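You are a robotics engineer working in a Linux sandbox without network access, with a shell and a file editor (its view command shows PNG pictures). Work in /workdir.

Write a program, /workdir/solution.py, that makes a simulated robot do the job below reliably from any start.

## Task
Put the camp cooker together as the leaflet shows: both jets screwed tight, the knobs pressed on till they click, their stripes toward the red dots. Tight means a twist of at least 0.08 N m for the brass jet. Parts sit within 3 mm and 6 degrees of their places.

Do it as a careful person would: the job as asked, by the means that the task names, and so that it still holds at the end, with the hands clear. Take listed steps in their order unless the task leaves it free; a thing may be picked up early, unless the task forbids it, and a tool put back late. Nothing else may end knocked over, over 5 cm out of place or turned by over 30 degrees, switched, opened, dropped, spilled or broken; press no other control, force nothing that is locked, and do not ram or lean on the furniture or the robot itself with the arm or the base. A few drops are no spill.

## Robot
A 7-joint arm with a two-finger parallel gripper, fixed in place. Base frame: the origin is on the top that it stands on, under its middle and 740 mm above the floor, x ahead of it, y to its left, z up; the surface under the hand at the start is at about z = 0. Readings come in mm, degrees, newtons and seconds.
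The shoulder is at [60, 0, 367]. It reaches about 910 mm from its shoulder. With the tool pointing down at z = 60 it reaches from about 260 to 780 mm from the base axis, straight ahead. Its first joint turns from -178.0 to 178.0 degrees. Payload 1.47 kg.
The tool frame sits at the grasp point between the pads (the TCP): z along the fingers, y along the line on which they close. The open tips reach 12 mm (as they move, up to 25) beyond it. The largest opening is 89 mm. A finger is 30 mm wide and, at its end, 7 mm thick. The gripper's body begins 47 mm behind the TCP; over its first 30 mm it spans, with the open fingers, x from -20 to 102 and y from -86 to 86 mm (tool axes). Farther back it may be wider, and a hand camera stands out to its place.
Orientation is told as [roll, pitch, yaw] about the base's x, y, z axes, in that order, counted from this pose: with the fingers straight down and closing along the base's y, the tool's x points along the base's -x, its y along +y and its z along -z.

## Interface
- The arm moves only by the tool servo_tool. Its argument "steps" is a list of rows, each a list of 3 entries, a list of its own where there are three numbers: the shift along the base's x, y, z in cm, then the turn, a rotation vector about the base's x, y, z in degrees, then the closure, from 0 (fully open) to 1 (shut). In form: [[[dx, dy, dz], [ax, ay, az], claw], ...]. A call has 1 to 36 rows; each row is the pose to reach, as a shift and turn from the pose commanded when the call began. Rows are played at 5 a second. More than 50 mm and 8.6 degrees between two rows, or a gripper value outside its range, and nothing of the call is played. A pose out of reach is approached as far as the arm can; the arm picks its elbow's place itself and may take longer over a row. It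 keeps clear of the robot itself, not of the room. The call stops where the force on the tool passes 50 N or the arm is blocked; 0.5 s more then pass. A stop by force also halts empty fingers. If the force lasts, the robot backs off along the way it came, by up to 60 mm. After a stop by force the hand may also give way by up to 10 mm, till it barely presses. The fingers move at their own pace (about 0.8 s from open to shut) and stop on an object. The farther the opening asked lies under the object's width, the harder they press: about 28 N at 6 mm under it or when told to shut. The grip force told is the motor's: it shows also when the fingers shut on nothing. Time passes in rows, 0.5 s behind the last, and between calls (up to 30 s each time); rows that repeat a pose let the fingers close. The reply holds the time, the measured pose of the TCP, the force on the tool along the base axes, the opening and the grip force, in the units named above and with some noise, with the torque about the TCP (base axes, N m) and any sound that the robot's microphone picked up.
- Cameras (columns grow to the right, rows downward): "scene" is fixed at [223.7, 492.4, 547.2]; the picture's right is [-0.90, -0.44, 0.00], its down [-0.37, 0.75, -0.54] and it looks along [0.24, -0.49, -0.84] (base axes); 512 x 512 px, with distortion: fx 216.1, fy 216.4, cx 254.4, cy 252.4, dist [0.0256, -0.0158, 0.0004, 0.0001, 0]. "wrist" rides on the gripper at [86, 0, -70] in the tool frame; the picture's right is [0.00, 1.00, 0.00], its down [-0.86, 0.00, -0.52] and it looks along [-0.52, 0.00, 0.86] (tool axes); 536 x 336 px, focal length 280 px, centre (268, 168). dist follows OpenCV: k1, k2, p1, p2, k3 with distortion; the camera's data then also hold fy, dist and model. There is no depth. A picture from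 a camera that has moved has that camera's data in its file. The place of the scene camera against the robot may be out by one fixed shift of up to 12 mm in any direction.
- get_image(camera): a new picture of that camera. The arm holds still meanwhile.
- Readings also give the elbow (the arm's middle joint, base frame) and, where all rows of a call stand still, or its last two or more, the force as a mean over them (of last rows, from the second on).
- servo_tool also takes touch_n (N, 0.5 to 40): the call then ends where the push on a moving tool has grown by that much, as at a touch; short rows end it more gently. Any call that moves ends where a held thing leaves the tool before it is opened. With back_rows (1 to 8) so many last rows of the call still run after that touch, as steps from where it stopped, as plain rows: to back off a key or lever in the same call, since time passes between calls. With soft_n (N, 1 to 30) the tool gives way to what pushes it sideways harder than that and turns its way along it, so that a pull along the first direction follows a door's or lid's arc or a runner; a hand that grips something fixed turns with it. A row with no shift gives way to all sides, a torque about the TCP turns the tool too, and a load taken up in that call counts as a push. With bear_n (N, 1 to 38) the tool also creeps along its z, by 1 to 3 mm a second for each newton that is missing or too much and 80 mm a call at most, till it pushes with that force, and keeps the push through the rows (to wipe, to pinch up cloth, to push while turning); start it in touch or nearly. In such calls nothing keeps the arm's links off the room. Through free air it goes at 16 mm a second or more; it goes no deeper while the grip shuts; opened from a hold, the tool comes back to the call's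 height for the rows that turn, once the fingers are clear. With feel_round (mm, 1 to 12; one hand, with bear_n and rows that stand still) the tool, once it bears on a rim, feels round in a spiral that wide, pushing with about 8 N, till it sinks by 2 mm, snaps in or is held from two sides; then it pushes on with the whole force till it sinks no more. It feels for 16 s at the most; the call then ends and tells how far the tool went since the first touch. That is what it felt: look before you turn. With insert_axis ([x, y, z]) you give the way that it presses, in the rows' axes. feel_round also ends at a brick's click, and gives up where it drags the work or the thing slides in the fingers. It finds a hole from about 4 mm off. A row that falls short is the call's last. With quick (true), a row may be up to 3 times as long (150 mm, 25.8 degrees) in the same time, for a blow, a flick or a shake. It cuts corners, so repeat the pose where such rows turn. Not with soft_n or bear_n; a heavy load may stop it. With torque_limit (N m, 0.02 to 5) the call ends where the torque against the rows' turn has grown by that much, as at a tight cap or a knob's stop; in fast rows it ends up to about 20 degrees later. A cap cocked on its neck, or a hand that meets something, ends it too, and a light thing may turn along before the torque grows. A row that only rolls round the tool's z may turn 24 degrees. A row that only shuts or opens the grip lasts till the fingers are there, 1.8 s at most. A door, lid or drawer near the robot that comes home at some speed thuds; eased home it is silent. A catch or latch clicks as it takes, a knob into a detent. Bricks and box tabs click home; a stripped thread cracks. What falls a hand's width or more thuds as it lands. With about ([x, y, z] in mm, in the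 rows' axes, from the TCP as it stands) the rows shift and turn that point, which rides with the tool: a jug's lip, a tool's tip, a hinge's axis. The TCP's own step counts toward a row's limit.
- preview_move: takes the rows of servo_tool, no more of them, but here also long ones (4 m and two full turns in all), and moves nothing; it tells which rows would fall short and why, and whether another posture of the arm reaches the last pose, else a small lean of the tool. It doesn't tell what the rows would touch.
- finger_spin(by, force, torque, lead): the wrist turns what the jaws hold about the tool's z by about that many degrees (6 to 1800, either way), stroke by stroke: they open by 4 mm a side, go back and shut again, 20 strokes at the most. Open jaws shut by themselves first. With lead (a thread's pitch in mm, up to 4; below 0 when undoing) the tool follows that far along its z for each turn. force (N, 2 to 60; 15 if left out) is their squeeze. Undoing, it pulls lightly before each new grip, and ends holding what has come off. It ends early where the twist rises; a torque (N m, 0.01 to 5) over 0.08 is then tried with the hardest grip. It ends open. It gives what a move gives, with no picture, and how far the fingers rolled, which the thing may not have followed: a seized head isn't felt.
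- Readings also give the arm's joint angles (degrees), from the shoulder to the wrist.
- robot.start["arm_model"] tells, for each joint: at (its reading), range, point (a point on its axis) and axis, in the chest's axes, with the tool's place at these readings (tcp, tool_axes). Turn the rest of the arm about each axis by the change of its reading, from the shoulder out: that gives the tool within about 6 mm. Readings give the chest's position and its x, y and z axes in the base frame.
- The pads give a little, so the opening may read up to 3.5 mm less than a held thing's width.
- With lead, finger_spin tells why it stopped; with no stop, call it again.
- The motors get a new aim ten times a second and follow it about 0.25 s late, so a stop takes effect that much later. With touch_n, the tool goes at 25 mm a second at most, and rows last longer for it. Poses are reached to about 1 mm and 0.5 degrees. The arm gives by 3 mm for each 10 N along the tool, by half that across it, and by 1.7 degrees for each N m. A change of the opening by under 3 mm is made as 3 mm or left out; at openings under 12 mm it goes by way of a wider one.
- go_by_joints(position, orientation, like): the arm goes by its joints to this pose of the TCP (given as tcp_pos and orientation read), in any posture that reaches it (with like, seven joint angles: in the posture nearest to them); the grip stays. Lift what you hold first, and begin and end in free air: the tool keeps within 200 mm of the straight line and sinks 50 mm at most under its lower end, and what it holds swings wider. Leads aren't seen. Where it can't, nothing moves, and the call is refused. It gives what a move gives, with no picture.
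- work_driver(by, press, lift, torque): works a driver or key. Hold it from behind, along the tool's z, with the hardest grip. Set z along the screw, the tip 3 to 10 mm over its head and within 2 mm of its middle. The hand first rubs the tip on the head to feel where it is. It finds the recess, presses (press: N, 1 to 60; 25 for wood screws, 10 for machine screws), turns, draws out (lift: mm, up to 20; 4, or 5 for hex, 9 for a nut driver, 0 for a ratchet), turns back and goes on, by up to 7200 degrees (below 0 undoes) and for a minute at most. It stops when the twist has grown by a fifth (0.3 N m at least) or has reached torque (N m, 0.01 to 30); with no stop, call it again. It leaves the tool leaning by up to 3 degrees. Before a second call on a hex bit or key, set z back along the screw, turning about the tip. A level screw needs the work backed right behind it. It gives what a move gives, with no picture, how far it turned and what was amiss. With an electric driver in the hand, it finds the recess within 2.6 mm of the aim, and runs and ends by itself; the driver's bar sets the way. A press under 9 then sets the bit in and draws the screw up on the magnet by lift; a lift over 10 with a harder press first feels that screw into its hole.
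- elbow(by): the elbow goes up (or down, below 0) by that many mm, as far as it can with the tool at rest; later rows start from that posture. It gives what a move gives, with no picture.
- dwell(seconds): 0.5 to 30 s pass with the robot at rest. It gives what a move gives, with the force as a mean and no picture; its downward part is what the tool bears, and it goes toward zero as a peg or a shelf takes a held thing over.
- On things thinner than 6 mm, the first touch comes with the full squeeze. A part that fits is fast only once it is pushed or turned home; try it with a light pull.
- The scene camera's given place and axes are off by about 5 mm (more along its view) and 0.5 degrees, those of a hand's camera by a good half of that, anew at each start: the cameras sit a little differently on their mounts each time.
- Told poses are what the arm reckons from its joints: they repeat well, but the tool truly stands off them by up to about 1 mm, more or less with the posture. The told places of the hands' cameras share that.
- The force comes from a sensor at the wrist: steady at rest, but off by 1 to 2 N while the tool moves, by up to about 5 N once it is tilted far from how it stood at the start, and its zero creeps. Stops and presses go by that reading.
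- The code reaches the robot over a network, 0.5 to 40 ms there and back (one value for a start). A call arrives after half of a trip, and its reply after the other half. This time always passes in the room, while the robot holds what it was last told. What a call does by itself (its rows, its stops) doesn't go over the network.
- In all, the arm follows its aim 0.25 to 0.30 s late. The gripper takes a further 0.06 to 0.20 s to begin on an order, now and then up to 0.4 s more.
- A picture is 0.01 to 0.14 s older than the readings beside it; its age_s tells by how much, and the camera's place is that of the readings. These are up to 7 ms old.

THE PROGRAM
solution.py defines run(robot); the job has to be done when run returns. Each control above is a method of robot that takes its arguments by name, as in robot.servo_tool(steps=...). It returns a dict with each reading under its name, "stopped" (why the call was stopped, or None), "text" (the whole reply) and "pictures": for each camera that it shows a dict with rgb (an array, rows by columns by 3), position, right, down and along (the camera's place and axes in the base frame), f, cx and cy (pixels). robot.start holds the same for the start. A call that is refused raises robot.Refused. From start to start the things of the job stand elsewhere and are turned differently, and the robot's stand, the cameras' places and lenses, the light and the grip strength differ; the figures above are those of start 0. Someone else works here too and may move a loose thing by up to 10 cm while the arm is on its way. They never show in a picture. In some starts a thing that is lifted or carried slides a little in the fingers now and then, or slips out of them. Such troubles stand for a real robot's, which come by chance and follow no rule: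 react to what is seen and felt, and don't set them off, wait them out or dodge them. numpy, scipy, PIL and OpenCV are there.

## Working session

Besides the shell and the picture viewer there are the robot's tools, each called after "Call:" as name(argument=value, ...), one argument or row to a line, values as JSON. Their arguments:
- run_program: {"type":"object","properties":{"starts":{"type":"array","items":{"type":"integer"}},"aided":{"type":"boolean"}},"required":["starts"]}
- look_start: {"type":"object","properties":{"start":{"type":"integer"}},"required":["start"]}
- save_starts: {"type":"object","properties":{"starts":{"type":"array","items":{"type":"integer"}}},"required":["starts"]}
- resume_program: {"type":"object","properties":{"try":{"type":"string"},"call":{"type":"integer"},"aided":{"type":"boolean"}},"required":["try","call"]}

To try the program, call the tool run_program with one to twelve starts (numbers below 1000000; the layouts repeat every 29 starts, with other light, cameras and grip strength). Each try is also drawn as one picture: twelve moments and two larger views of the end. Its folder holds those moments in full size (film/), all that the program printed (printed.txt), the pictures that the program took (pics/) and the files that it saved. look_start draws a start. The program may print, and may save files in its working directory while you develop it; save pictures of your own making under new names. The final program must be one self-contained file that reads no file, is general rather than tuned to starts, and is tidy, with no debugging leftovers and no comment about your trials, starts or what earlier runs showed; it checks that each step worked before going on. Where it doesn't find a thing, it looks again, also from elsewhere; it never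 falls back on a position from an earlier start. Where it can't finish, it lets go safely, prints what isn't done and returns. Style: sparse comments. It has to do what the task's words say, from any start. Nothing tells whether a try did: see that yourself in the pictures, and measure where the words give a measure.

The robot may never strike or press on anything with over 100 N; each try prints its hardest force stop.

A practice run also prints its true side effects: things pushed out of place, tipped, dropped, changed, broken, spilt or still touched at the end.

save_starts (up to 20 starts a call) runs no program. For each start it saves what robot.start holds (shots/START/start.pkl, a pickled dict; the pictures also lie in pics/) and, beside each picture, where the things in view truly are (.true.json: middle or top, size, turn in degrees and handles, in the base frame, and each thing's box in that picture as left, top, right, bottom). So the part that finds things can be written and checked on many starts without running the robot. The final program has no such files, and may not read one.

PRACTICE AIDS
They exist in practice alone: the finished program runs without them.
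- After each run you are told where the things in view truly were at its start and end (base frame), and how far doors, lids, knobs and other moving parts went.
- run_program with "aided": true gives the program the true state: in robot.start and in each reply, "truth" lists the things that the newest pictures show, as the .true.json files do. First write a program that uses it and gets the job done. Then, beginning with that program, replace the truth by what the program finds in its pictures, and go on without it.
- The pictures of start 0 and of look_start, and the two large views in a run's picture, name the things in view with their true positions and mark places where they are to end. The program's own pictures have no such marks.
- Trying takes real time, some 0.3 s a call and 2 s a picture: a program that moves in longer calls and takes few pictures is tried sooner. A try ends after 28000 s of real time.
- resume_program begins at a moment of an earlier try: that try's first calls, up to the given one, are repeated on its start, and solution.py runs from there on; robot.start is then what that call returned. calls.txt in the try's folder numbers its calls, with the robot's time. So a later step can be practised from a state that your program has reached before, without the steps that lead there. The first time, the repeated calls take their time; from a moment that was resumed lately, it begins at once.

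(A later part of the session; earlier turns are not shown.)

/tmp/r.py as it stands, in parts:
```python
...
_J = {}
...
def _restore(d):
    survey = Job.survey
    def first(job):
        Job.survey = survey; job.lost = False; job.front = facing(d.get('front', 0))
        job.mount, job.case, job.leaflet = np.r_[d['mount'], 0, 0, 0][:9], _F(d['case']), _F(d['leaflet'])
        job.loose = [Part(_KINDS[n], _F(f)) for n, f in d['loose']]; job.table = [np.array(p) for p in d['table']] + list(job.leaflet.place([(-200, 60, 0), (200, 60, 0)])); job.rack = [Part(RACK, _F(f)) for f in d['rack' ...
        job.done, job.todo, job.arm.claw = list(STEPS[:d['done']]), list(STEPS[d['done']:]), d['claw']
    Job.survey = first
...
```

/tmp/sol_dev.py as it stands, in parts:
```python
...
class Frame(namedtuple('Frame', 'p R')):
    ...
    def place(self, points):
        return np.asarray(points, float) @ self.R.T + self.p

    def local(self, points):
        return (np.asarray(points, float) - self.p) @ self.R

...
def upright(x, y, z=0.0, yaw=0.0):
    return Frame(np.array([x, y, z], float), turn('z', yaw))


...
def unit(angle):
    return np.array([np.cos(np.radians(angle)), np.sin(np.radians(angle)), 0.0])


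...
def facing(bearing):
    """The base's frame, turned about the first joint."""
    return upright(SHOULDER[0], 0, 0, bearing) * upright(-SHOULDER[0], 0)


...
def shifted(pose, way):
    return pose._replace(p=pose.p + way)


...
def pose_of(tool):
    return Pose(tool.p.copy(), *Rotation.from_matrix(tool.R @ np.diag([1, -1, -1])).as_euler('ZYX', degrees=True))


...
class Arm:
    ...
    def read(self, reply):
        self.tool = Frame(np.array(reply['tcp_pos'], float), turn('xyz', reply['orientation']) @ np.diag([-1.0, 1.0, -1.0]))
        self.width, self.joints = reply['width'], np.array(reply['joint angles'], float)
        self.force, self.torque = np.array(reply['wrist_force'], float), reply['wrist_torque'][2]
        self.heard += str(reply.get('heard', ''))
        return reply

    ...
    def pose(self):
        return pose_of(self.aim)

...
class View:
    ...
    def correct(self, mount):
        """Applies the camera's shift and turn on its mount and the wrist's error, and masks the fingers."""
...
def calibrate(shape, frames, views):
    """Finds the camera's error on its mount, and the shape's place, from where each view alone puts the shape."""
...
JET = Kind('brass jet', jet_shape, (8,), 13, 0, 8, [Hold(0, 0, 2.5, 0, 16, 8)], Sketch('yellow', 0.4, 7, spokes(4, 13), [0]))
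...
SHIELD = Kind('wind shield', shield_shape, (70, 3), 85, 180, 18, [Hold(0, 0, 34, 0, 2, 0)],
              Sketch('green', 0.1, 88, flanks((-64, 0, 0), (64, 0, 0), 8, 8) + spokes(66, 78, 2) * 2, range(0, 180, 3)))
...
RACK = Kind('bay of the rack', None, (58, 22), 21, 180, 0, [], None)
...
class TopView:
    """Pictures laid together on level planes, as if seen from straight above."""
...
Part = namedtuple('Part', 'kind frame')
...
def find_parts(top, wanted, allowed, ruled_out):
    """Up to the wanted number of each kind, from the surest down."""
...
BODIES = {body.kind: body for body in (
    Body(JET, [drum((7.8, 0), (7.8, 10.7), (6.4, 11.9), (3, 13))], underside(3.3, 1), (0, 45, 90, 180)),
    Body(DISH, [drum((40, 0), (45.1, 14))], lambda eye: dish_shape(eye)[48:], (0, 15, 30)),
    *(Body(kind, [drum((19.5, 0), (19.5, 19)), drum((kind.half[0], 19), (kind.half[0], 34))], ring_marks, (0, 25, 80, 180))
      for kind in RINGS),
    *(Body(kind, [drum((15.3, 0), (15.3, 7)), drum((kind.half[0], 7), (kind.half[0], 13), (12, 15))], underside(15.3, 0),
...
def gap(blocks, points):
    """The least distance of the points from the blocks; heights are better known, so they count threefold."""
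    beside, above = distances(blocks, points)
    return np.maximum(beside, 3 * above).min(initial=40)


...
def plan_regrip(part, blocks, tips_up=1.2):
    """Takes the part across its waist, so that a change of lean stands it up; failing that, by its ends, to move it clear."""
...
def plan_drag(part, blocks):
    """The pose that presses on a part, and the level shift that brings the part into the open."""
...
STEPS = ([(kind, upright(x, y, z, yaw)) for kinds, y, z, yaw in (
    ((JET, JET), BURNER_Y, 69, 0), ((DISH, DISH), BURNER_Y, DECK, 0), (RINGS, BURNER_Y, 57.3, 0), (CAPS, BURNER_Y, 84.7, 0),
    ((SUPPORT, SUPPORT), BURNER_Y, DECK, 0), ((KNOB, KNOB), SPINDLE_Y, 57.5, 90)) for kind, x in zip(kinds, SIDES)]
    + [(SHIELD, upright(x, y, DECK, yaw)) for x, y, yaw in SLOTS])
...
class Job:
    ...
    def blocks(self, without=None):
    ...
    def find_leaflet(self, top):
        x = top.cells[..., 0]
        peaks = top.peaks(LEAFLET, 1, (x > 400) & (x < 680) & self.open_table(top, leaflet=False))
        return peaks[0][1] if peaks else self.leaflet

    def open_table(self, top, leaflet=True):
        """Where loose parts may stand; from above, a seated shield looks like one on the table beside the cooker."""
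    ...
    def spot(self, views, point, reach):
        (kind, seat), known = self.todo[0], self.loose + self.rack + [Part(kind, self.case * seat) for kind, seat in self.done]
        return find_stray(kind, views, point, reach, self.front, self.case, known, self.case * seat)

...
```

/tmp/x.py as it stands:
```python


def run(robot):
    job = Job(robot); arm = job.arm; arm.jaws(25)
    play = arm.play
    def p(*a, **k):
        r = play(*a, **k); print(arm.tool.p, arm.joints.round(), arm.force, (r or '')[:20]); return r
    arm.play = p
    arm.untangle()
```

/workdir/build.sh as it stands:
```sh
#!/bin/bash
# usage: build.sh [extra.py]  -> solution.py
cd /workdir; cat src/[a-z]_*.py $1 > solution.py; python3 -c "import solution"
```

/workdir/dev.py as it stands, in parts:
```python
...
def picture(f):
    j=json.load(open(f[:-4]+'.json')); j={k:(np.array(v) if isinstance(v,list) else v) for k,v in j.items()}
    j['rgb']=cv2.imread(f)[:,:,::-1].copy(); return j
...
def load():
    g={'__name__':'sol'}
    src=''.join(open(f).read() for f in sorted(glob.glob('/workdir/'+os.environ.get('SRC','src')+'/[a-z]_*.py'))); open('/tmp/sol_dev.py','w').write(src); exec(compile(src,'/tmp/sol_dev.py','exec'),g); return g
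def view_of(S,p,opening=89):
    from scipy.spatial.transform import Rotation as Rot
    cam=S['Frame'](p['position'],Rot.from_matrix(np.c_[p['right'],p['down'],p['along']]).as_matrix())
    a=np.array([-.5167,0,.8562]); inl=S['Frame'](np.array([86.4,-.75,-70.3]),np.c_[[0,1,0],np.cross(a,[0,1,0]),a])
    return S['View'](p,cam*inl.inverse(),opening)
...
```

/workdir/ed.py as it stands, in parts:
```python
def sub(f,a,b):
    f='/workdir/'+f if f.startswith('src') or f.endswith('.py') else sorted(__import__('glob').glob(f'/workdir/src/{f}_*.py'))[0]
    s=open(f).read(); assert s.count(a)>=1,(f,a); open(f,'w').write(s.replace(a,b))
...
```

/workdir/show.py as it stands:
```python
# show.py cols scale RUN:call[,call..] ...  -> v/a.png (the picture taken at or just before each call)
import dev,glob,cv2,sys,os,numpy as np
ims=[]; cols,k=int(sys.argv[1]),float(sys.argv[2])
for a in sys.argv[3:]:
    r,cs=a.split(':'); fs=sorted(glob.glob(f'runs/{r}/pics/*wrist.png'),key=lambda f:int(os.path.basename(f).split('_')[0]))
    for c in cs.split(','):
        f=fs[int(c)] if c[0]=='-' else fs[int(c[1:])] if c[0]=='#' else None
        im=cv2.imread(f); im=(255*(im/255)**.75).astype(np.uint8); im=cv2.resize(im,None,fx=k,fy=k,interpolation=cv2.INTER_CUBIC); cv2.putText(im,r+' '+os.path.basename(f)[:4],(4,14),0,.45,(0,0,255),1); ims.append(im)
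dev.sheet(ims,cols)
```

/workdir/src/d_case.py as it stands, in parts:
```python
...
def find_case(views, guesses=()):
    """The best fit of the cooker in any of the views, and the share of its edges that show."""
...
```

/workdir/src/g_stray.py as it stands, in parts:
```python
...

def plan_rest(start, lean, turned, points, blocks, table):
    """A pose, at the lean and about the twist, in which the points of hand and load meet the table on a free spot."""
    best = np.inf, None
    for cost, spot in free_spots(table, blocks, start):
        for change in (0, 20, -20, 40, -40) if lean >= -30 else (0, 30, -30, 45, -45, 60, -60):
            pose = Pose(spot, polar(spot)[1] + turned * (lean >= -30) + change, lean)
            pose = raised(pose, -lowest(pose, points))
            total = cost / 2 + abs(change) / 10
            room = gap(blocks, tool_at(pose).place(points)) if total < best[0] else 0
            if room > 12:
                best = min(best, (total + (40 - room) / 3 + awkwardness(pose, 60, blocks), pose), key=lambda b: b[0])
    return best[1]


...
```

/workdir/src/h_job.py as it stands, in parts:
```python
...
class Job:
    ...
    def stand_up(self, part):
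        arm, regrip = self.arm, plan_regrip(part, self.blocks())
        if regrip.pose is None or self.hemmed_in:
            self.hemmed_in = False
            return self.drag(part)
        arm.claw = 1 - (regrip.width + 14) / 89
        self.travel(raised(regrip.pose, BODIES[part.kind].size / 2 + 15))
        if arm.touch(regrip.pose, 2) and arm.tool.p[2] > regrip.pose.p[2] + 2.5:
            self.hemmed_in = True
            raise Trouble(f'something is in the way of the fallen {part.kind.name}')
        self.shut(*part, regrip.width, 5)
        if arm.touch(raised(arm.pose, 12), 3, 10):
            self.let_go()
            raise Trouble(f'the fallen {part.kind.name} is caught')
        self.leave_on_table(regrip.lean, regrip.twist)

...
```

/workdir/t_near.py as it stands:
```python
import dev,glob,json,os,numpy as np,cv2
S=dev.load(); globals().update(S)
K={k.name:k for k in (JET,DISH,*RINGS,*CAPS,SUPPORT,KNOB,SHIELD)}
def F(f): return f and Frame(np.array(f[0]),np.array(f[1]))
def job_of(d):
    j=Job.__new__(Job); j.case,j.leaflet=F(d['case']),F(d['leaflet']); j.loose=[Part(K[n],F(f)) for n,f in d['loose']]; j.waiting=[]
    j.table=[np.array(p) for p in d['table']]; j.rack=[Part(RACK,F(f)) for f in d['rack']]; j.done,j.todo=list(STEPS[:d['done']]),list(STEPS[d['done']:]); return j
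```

View /workdir/v/a.png

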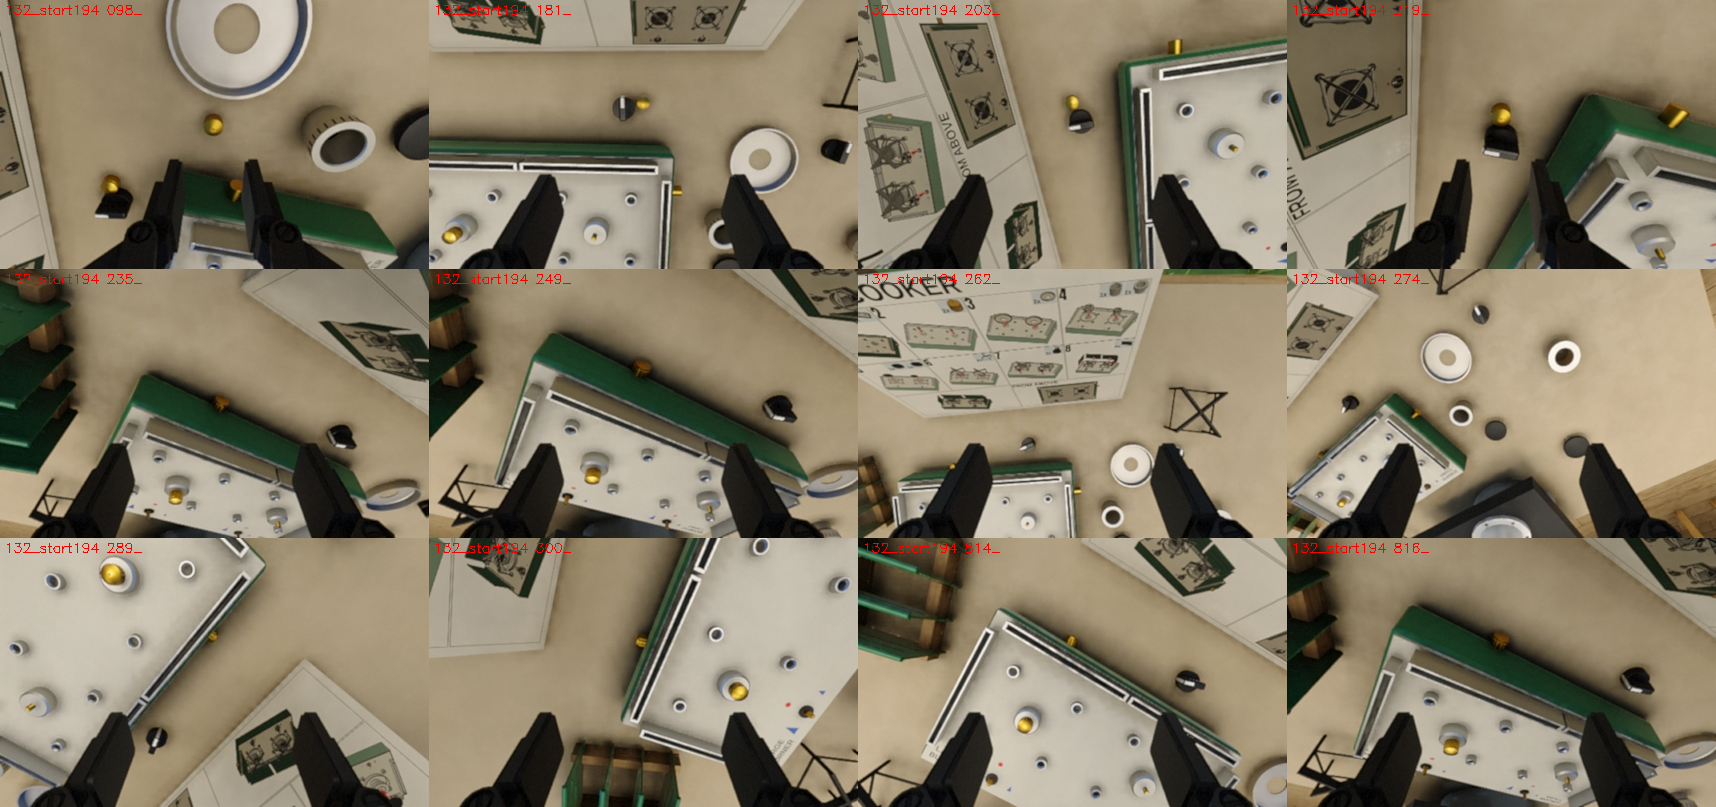

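```bash
cd /workdir; cat > t_194.py <<'E'
exec(open('t_near.py').read())
import pickle
r='132_start194'
if not os.path.exists('/tmp/j194.pkl'):
    fs=sorted(glob.glob(f'runs/{r}/pics/*wrist.png'),key=lambda f:int(os.path.basename(f).split('_')[0]))
    V=[dev.view_of(S,dev.picture(f)) for f in fs[:62]]
    guess=upright(310,162,0,-86)
    case,mount=calibrate(case_shape,[find_case([v],[guess])[0] for v in V[11:15]],V[11:15])
    for v in V: v.correct(mount)
    j=Job.__new__(Job); j.case=case; j.leaflet=None; j.done=[]; j.todo=list(STEPS); j.waiting=[]; j.front=facing(0)
    j.leaflet=j.find_leaflet(TopView(V[1:11],j.front,(150,-500),(850,500)))
    top=TopView(V[1:15],j.front,(-150,-800),(850,800))
    j.loose=[p for p in find_parts(top,[k for k,_ in STEPS],j.open_table(top),[]) if p.kind is not JET]
    j.rack=[Part(RACK,p.frame) for p in j.loose if p.kind is SHIELD]; j.done=[j.todo.pop(0)]
    f=lambda f:(f.p.tolist(),f.R.tolist())
    found=[j.spot(V[a:a+4],np.array([414.,252,8]),40) for a in (36,40,54,58)]
    pickle.dump((dict(case=f(case),leaflet=f(j.leaflet),loose=[(p.kind.name,f(p.frame)) for p in j.loose],rack=[f(p.frame) for p in j.rack],table=[p.frame.p.tolist() for p in j.loose]+[case.p.tolist()],done=1,mount=mount.tolist(),claw=0,front=0),[(m,f(x)) for m,x in found]),open('/tmp/j194.pkl','wb'))
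d,found=pickle.load(open('/tmp/j194.pkl','rb')); j=job_of(d); found=[(m,F(x)) for m,x in found]
E
./py <<'E'
exec(open('t_194.py').read())
B=j.blocks()
for m,f in found:
    print('%.2f'%m,j.case.local(f.place(BODIES[JET].middle)),f.R[:,2]@j.case.R,'gap %.1f'%gap(B,f.place(BODIES[JET].corners)))
    for out in (0,1,2,3,4,5):
        g=shifted(f,out*j.case.R[:,1]); q=plan_regrip(Part(JET,g),B)
        try: dr=plan_drag(Part(JET,g),B)[1]
        except Trouble: dr=None
        print('   ',out,'%.1f'%q.cost,q.pose and (j.case.local(q.pose.p),round(q.pose.heading-j.case.yaw),q.pose.lean,q.lean,q.width),dr)
E
sed -n 1,30p src/d_case.py
```

```text
1.26 [-78.79 107.78   8.17] [-0.03  0.03  1.  ] gap -5.2
    0 inf None None
    1 inf None None
    2 inf None None
    3 inf None [56.39 20.5   0.  ]
    4 17.9 (array([-78.91, 121.78,  26.19]), 91, 0, np.float64(-1.4735612267492142), 16) [38.59 45.95  0.  ]
    5 14.6 (array([-78.91, 122.78,  26.19]), 91, 0, np.float64(-1.4735612267492142), 16) [ 45.95 -38.59   0.  ]
1.36 [-81.52 109.85   7.38] [-0.02  1.   -0.01] gap -1.8
    0 inf None None
    1 inf None [55.33 23.21  0.  ]
    2 38.9 (array([-81.26, 121.85,  26.26]), 88, 0, np.float64(-50.0), 16) [ 44.42 -40.34   0.  ]
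    3 35.4 (array([-81.26, 122.85,  26.26]), 88, 0, np.float64(-50.0), 16) [ 44.42 -40.34   0.  ]
    4 32.3 (array([-81.26, 123.85,  26.26]), 88, 0, np.float64(-50.0), 16) [ 44.42 -40.34   0.  ]
    5 29.6 (array([-81.26, 124.85,  26.26]), 88, 0, np.float64(-50.0), 16) [ 40.73 -44.05   0.  ]
1.22 [-79.77 107.99   7.56] [0.01 0.02 1.  ] gap -4.9
    0 inf None None
    1 inf None None
    2 inf None None
    3 inf None [56.38 20.53  0.  ]
    4 17.3 (array([-79.9 , 121.99,  26.19]), 91, 0, np.float64(-1.1857386832260552), 16) [38.56 45.97  0.  ]
    5 14.1 (array([-79.9 , 122.99,  26.19]), 91, 0, np.float64(-1.1857386832260552), 16) [ 45.97 -38.56   0.  ]
1.19 [-81.21 108.75   6.92] [-0.93  0.36 -0.04] gap -5.8
    0 inf None None
    1 inf None None
    2 inf None None
    3 inf None [ 50.59 -32.26   0.  ]
    4 inf None [ 47.58 -36.55   0.  ]
    5 inf None [ 44.22 -40.56   0.  ]


DECK, BURNER_Y, SPINDLE_Y, DOT_Y = 55.3, 9.1, -85.0, -62.0
SIDES = (-80.0, 80.0)
SLOTS = ((-159.9, 5.1, 90.0), (-75.9, 91.0, 0.0), (75.9, 91.0, 0.0), (159.9, 5.1, 90.0))
SLOT_TOP, RACK_FLOOR = 73.1, 6.0
CORNERS = ((41, 41), (-41, 41), (-41, -41), (41, -41))


def case_edges():
    rows = [stroke((-160, -104.4, DECK), (160, -104.4, DECK), (0, -1, 0), 24, -1)]
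    for x in SIDES:
        rows += [circle(2.9, DECK, 12, 1, (x, DOT_Y)), circle(8, DECK, 16, 1, (x, SPINDLE_Y)),
                 polygon([(x - 30.6, -90.75), (x - 21.2, -90.75), (x - 25.9, -76)], DECK, [3, 4, 4], 1),
                 polygon([(x + 23.3, -89.8), (x + 28.5, -89.8), (x + 25.9, -81.5)], DECK, [2, 3, 3], 1)]
        rows += [circle(5.1, 63.1, 10, 1, (x + dx, BURNER_Y + dy)) for dx, dy in CORNERS]
    for x, y, yaw in SLOTS:
        rows.append(moved(rectangle(0, 0, 71, 2.9, SLOT_TOP, [16, 2], 1), upright(x, y, 0, yaw)))
    return np.vstack(rows)


CASE_EDGES = case_edges()


def case_shape(eye):
    return CASE_EDGES


def marks(view):
    """The spots of a picture that are redder or bluer than their surroundings, as places on the deck."""
```

```bash
cd /workdir; ./py <<'E'
from ed import *
sub('src/g_stray.py','''def plan_rest(start,''','''def clear_of(part, blocks):
    """A half hidden part may seem to reach into what it lies against; this shifts it just clear."""
    corners = part.frame.place(BODIES[part.kind].corners)
    for way in (length * unit(angle) for length in range(9) for angle in range(0, 360, 15)):
        if gap(blocks, corners + way) > 0.6:
            return Part(part.kind, shifted(part.frame, way))
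    return part


def plan_rest(start,''')
sub('h','''        arm, regrip = self.arm, plan_regrip(part, self.blocks())
''','''        arm, regrip = self.arm, plan_regrip(part, self.blocks())
        if regrip.pose is None:
            part = clear_of(part, self.blocks())
            regrip = plan_regrip(part, self.blocks())
''')
E
./py <<'E'
exec(open('t_194.py').read())
B=j.blocks()
for m,f in found:
    p=clear_of(Part(JET,f),B); q=plan_regrip(p,B); print((p.frame.p-f.p)@j.case.R,q.cost,q.pose and j.case.local(q.pose.p))
open('/tmp/r.py','w').write('''
_restore(%r)
_first = Job.survey
def _f2(job):
    _first(job); job.astray = job.arm.tool.p.copy()
Job.survey = _f2
_J['until'] = 2; _J['lines'] = 30
''' % d)
E
sed -n 190,199p runs/132_start194/calls.txt; (cat dbg.py drill2.py /tmp/r.py) > /tmp/x.py && ./build.sh /tmp/x.py
```

```text
[0.45 5.98 0.  ] 11.759777148470135 [-78.47 123.77  26.19]
[0.22 2.99 0.  ] 35.4036247101252 [-81.04 122.84  26.26]
[0.45 5.98 0.  ] 11.318924559694942 [-79.46 123.98  26.19]
[0.52 6.98 0.  ] inf None
190 435.8 s servo_tool
191 436.6 s servo_tool
192 436.6 s get_image
193 437.5 s servo_tool
194 442.2 s servo_tool
195 443.6 s servo_tool
196 445.1 s servo_tool
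197 448.7 s servo_tool
198 448.8 s get_image
199 453.6 s servo_tool
```

Call:
resume_program(
  try="132_start194",
  call=196,
  aided=true,
)

```text
start 194: the program ran to its end; ended at 732 s after 110 calls; force stops 0; side effects: none; picture: runs/133_start194/film.png
truly, at the start (base frame, mm): cooker case middle [308.0, 155.0, 39.0], turned -86.0 degrees; drip dish middle [101.0, 658.0, 7.0], turned 102.0 degrees; large burner ring middle [304.0, -303.0, 17.0], turned 5.0 degrees; large burner cap middle [100.0, -232.0, 8.0], turned 135.0 degrees; pan support middle [85.0, 319.0, 31.0], turned 106.0 degrees; drip dish middle [416.0, -128.0, 7.0], turned -88.0 degrees; small burner ring middle [317.0, -85.0, 17.0], turned 17.0 degrees; small burner cap middle [239.0, -110.0, 8.0], turned -94.0 degrees; pan support middle [535.0, -245.0, 31.0], turned 84.0 degrees; wind shield middle [287.0, 444.0, 49.0], turned -73.0 degrees; wind shield middle [327.0, 456.0, 49.0], turned -73.0 degrees; wind shield middle [367.0, 468.0, 49.0], turned -73.0 degrees; wind shield middle [407.0, 481.0, 49.0], turned -73.0 degrees; brass jet middle [311.0, -214.0, 7.0], turned -23.0 degrees; gas knob middle [473.0, 57.0, 13.0], turned -70.0 degrees; brass jet middle [407.0, -56.0, 7.0], turned 16.0 degrees
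truly, at the end (base frame, mm): cooker case middle [308.0, 154.0, 39.0], turned -86.0 degrees; drip dish middle [101.0, 658.0, 7.0], turned 102.0 degrees; large burner ring middle [304.0, -303.0, 17.0], turned 5.0 degrees; large burner cap middle [100.0, -232.0, 8.0], turned 135.0 degrees; pan support middle [85.0, 319.0, 31.0], turned 106.0 degrees; drip dish middle [416.0, -128.0, 7.0], turned -88.0 degrees; small burner ring middle [317.0, -85.0, 17.0], turned 17.0 degrees; small burner cap middle [239.0, -110.0, 8.0], turned -94.0 degrees; pan support middle [535.0, -245.0, 31.0], turned 84.0 degrees; wind shield middle [287.0, 444.0, 49.0], turned -73.0 degrees; wind shield middle [327.0, 456.0, 49.0], turned -73.0 degrees; wind shield middle [367.0, 468.0, 49.0], turned -73.0 degrees; wind shield middle [407.0, 481.0, 49.0], turned -73.0 degrees; brass jet middle [325.0, 82.0, 76.0], turned 18.0 degrees; gas knob middle [460.0, 92.0, 13.0], turned 22.0 degrees; brass jet middle [314.0, 242.0, 76.0], turned 131.0 degrees
[22 #8 489s] SEEK brass jet 1.43 [414.2 251.7   5.9] tilt 90 [(array([414., 252.,   8.]), 90)]
[22 #8 489s] REGRIP cost inf
[22 #8 489s] REGRIP cost inf
[22 #8 489s] REGRIP cost 37 [427.2 252.9  26.3] tw -28 0 -> -50.0 4
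[53 #12 555s] SEEK brass jet 1.82 [154.4 528.3   6.3] tilt 2 [(array([154., 528.,   7.]), 0)]
[66 #15 585s] LEANS check [-0.  -0.5 -0. ] 16.0
END 732.2 todo []
```

```bash
cd /workdir; ./build.sh && cp -r src src_bak19; python3 - <<'E'
s=open('/tmp/chk.py').read()
a=s.index('D={'); b=s.index('N=np')
D='''D={191:[(370,179),(370,179),(369,179),(369,179),(391,20),(390,21),(390,20),(390,20),(277,167),(297,8),(355,260),(451,186),(473,34),(397,-59)],
192:[(373,241),(373,242),(373,242),(373,241),(376,81),(376,82),(377,82),(376,81),(279,239),(282,79),(367,321),(454,239),(458,88),(374,1)],
193:[(304,159),(303,159),(303,160),(303,160),(294,0),(293,0),(294,0),(294,0),(209,165),(200,5),(304,239),(384,150),(378,-1),(286,-80)],
195:[(276,98),(276,98),(276,99),(277,98),(298,-60),(298,-60),(297,-60),(297,-60),(183,86),(205,-73),(261,177),(358,106),(378,-45),(304,-138)],
196:[(315,189),(314,188),(314,188),(315,188),(313,28),(312,28),(311,28),(313,29),(221,190),(219,30),(313,268),(397,183),(396,31),(308,-52)],
197:[(326,180),(327,180),(326,181),(327,180),(329,20),(330,19),(330,20),(329,20),(233,178),(236,18),(321,260),(408,178),(411,25),(327,-61)],
198:[(120,369),(119,369),(119,369),(120,369),(237,258),(236,259),(237,259),(236,259),(55,300),(172,191),(58,422),(178,425),(289,322),(293,201)],
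199:[(299,147),(298,147),(298,148),(299,147),(316,-11)]+[(315,-11)]*3+[(205,138),(221,-21),(287,227),(380,152),(396,1),(320,-89)],
200:[(319,121),(319,121),(320,121),(320,121),(315,-39)]+[(314,-39)]*3+[(225,124),(220,-36),(318,201),(401,115),(396,-37),(308,-118)]}
'''
exec((s[:a]+D+s[b:]))
E
./py <<'E'
exec(open('t_near.py').read())
r='132_start192'
fs=sorted(glob.glob(f'runs/{r}/pics/*wrist.png'),key=lambda f:int(os.path.basename(f).split('_')[0]))
calls=[0]+[int(l.split()[0]) for l in open(f'runs/{r}/calls.txt') if 'get_image' in l]
print(len(fs),'; '.join('#%d c%d %s'%(k,calls[k],pose_of(dev.view_of(S,dev.picture(f)).tool).p.round().astype(int)) for k,f in list(enumerate(fs))[19:62]))
E
python3 show.py 3 1 132_start192:#21,#22,#25
```

```text
191 yaw -82.6 burner/knob max 0.8 shields [2.4 0.7 2.2 0.6] [-2.4 -0.1]
192 yaw -88.8 burner/knob max 0.9 shields [0.3 0.9 0.8 0.4] [-0.  -0.9]
193 yaw -93.3 burner/knob max 1.0 shields [0.6 1.  2.2 0.9] [0.  2.2]
195 yaw -82.3 burner/knob max 0.9 shields [0.6 0.7 0.3 1.9] [-1.9 -0.2]
196 yaw -90.8 burner/knob max 1.4 shields [1.2 0.5 1.7 1. ] [0.2 1.7]
197 yaw -88.9 burner/knob max 1.2 shields [0.3 0.8 0.8 1. ] [ 1.  -0.2]
198 yaw -43.3 burner/knob max 1.3 shields [1.6 1.  0.6 1.4] [-1.6  0.5]
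199 yaw -84.0 burner/knob max 1.0 shields [0.8 0.4 0.2 2.4] [-2.2  0.8]
200 yaw -91.9 burner/knob max 0.8 shields [0.1 0.8 0.6 0.8] [-0.8 -0.1]
132 #19 c124 [207 -38  31]; #20 c138 [229 417  92]; #21 c143 [229 417  27]; #22 c147 [378  82 124]; #23 c187 [ 370 -132   94]; #24 c195 [ 174 -456  370]; #25 c198 [ 431 -289  370]; #26 c201 [530   0 370]; #27 c204 [430 289 370]; #28 c207 [174 456 370]; #29 c210 [194 367 331]; #30 c213 [380 223 330]; #31 c216 [450   1 330]; #32 c219 [ 379 -224  330]; #33 c222 [ 194 -366  330]; #34 c227 [ 368 -187   94]; #35 c232 [ 369 -187   30]; #36 c240 [380 200 119]; #37 c246 [381 201 135]; #38 c251 [116 466  94]; #39 c256 [116 466  29]; #40 c263 [380  39 118]; #41 c269 [378  39 135]; #42 c276 [ 172 -146  109]; #43 c281 [ 172 -144   43]; #44 c292 [ 180 -181  180]; #45 c299 [ 247 -241  200]; #46 c303 [ 188 -164  140]; #47 c310 [ 217 -172  180]; #48 c314 [251 -87 180]; #49 c321 [ 327 -147  200]; #50 c325 [ 250 -105  140]; #51 c332 [ 253 -127  180]; #52 c356 [ 397 -161  180]; #53 c363 [ 361 -129  200]; #54 c367 [ 420 -154  140]; #55 c370 [ 409 -133  180]; #56 c372 [434  29 236]; #57 c379 [389  13 255]; #58 c383 [453  16 196]; #59 c386 [436  -1 235]; #60 c390 [ 174 -456  370]; #61 c393 [ 431 -289  370]
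```

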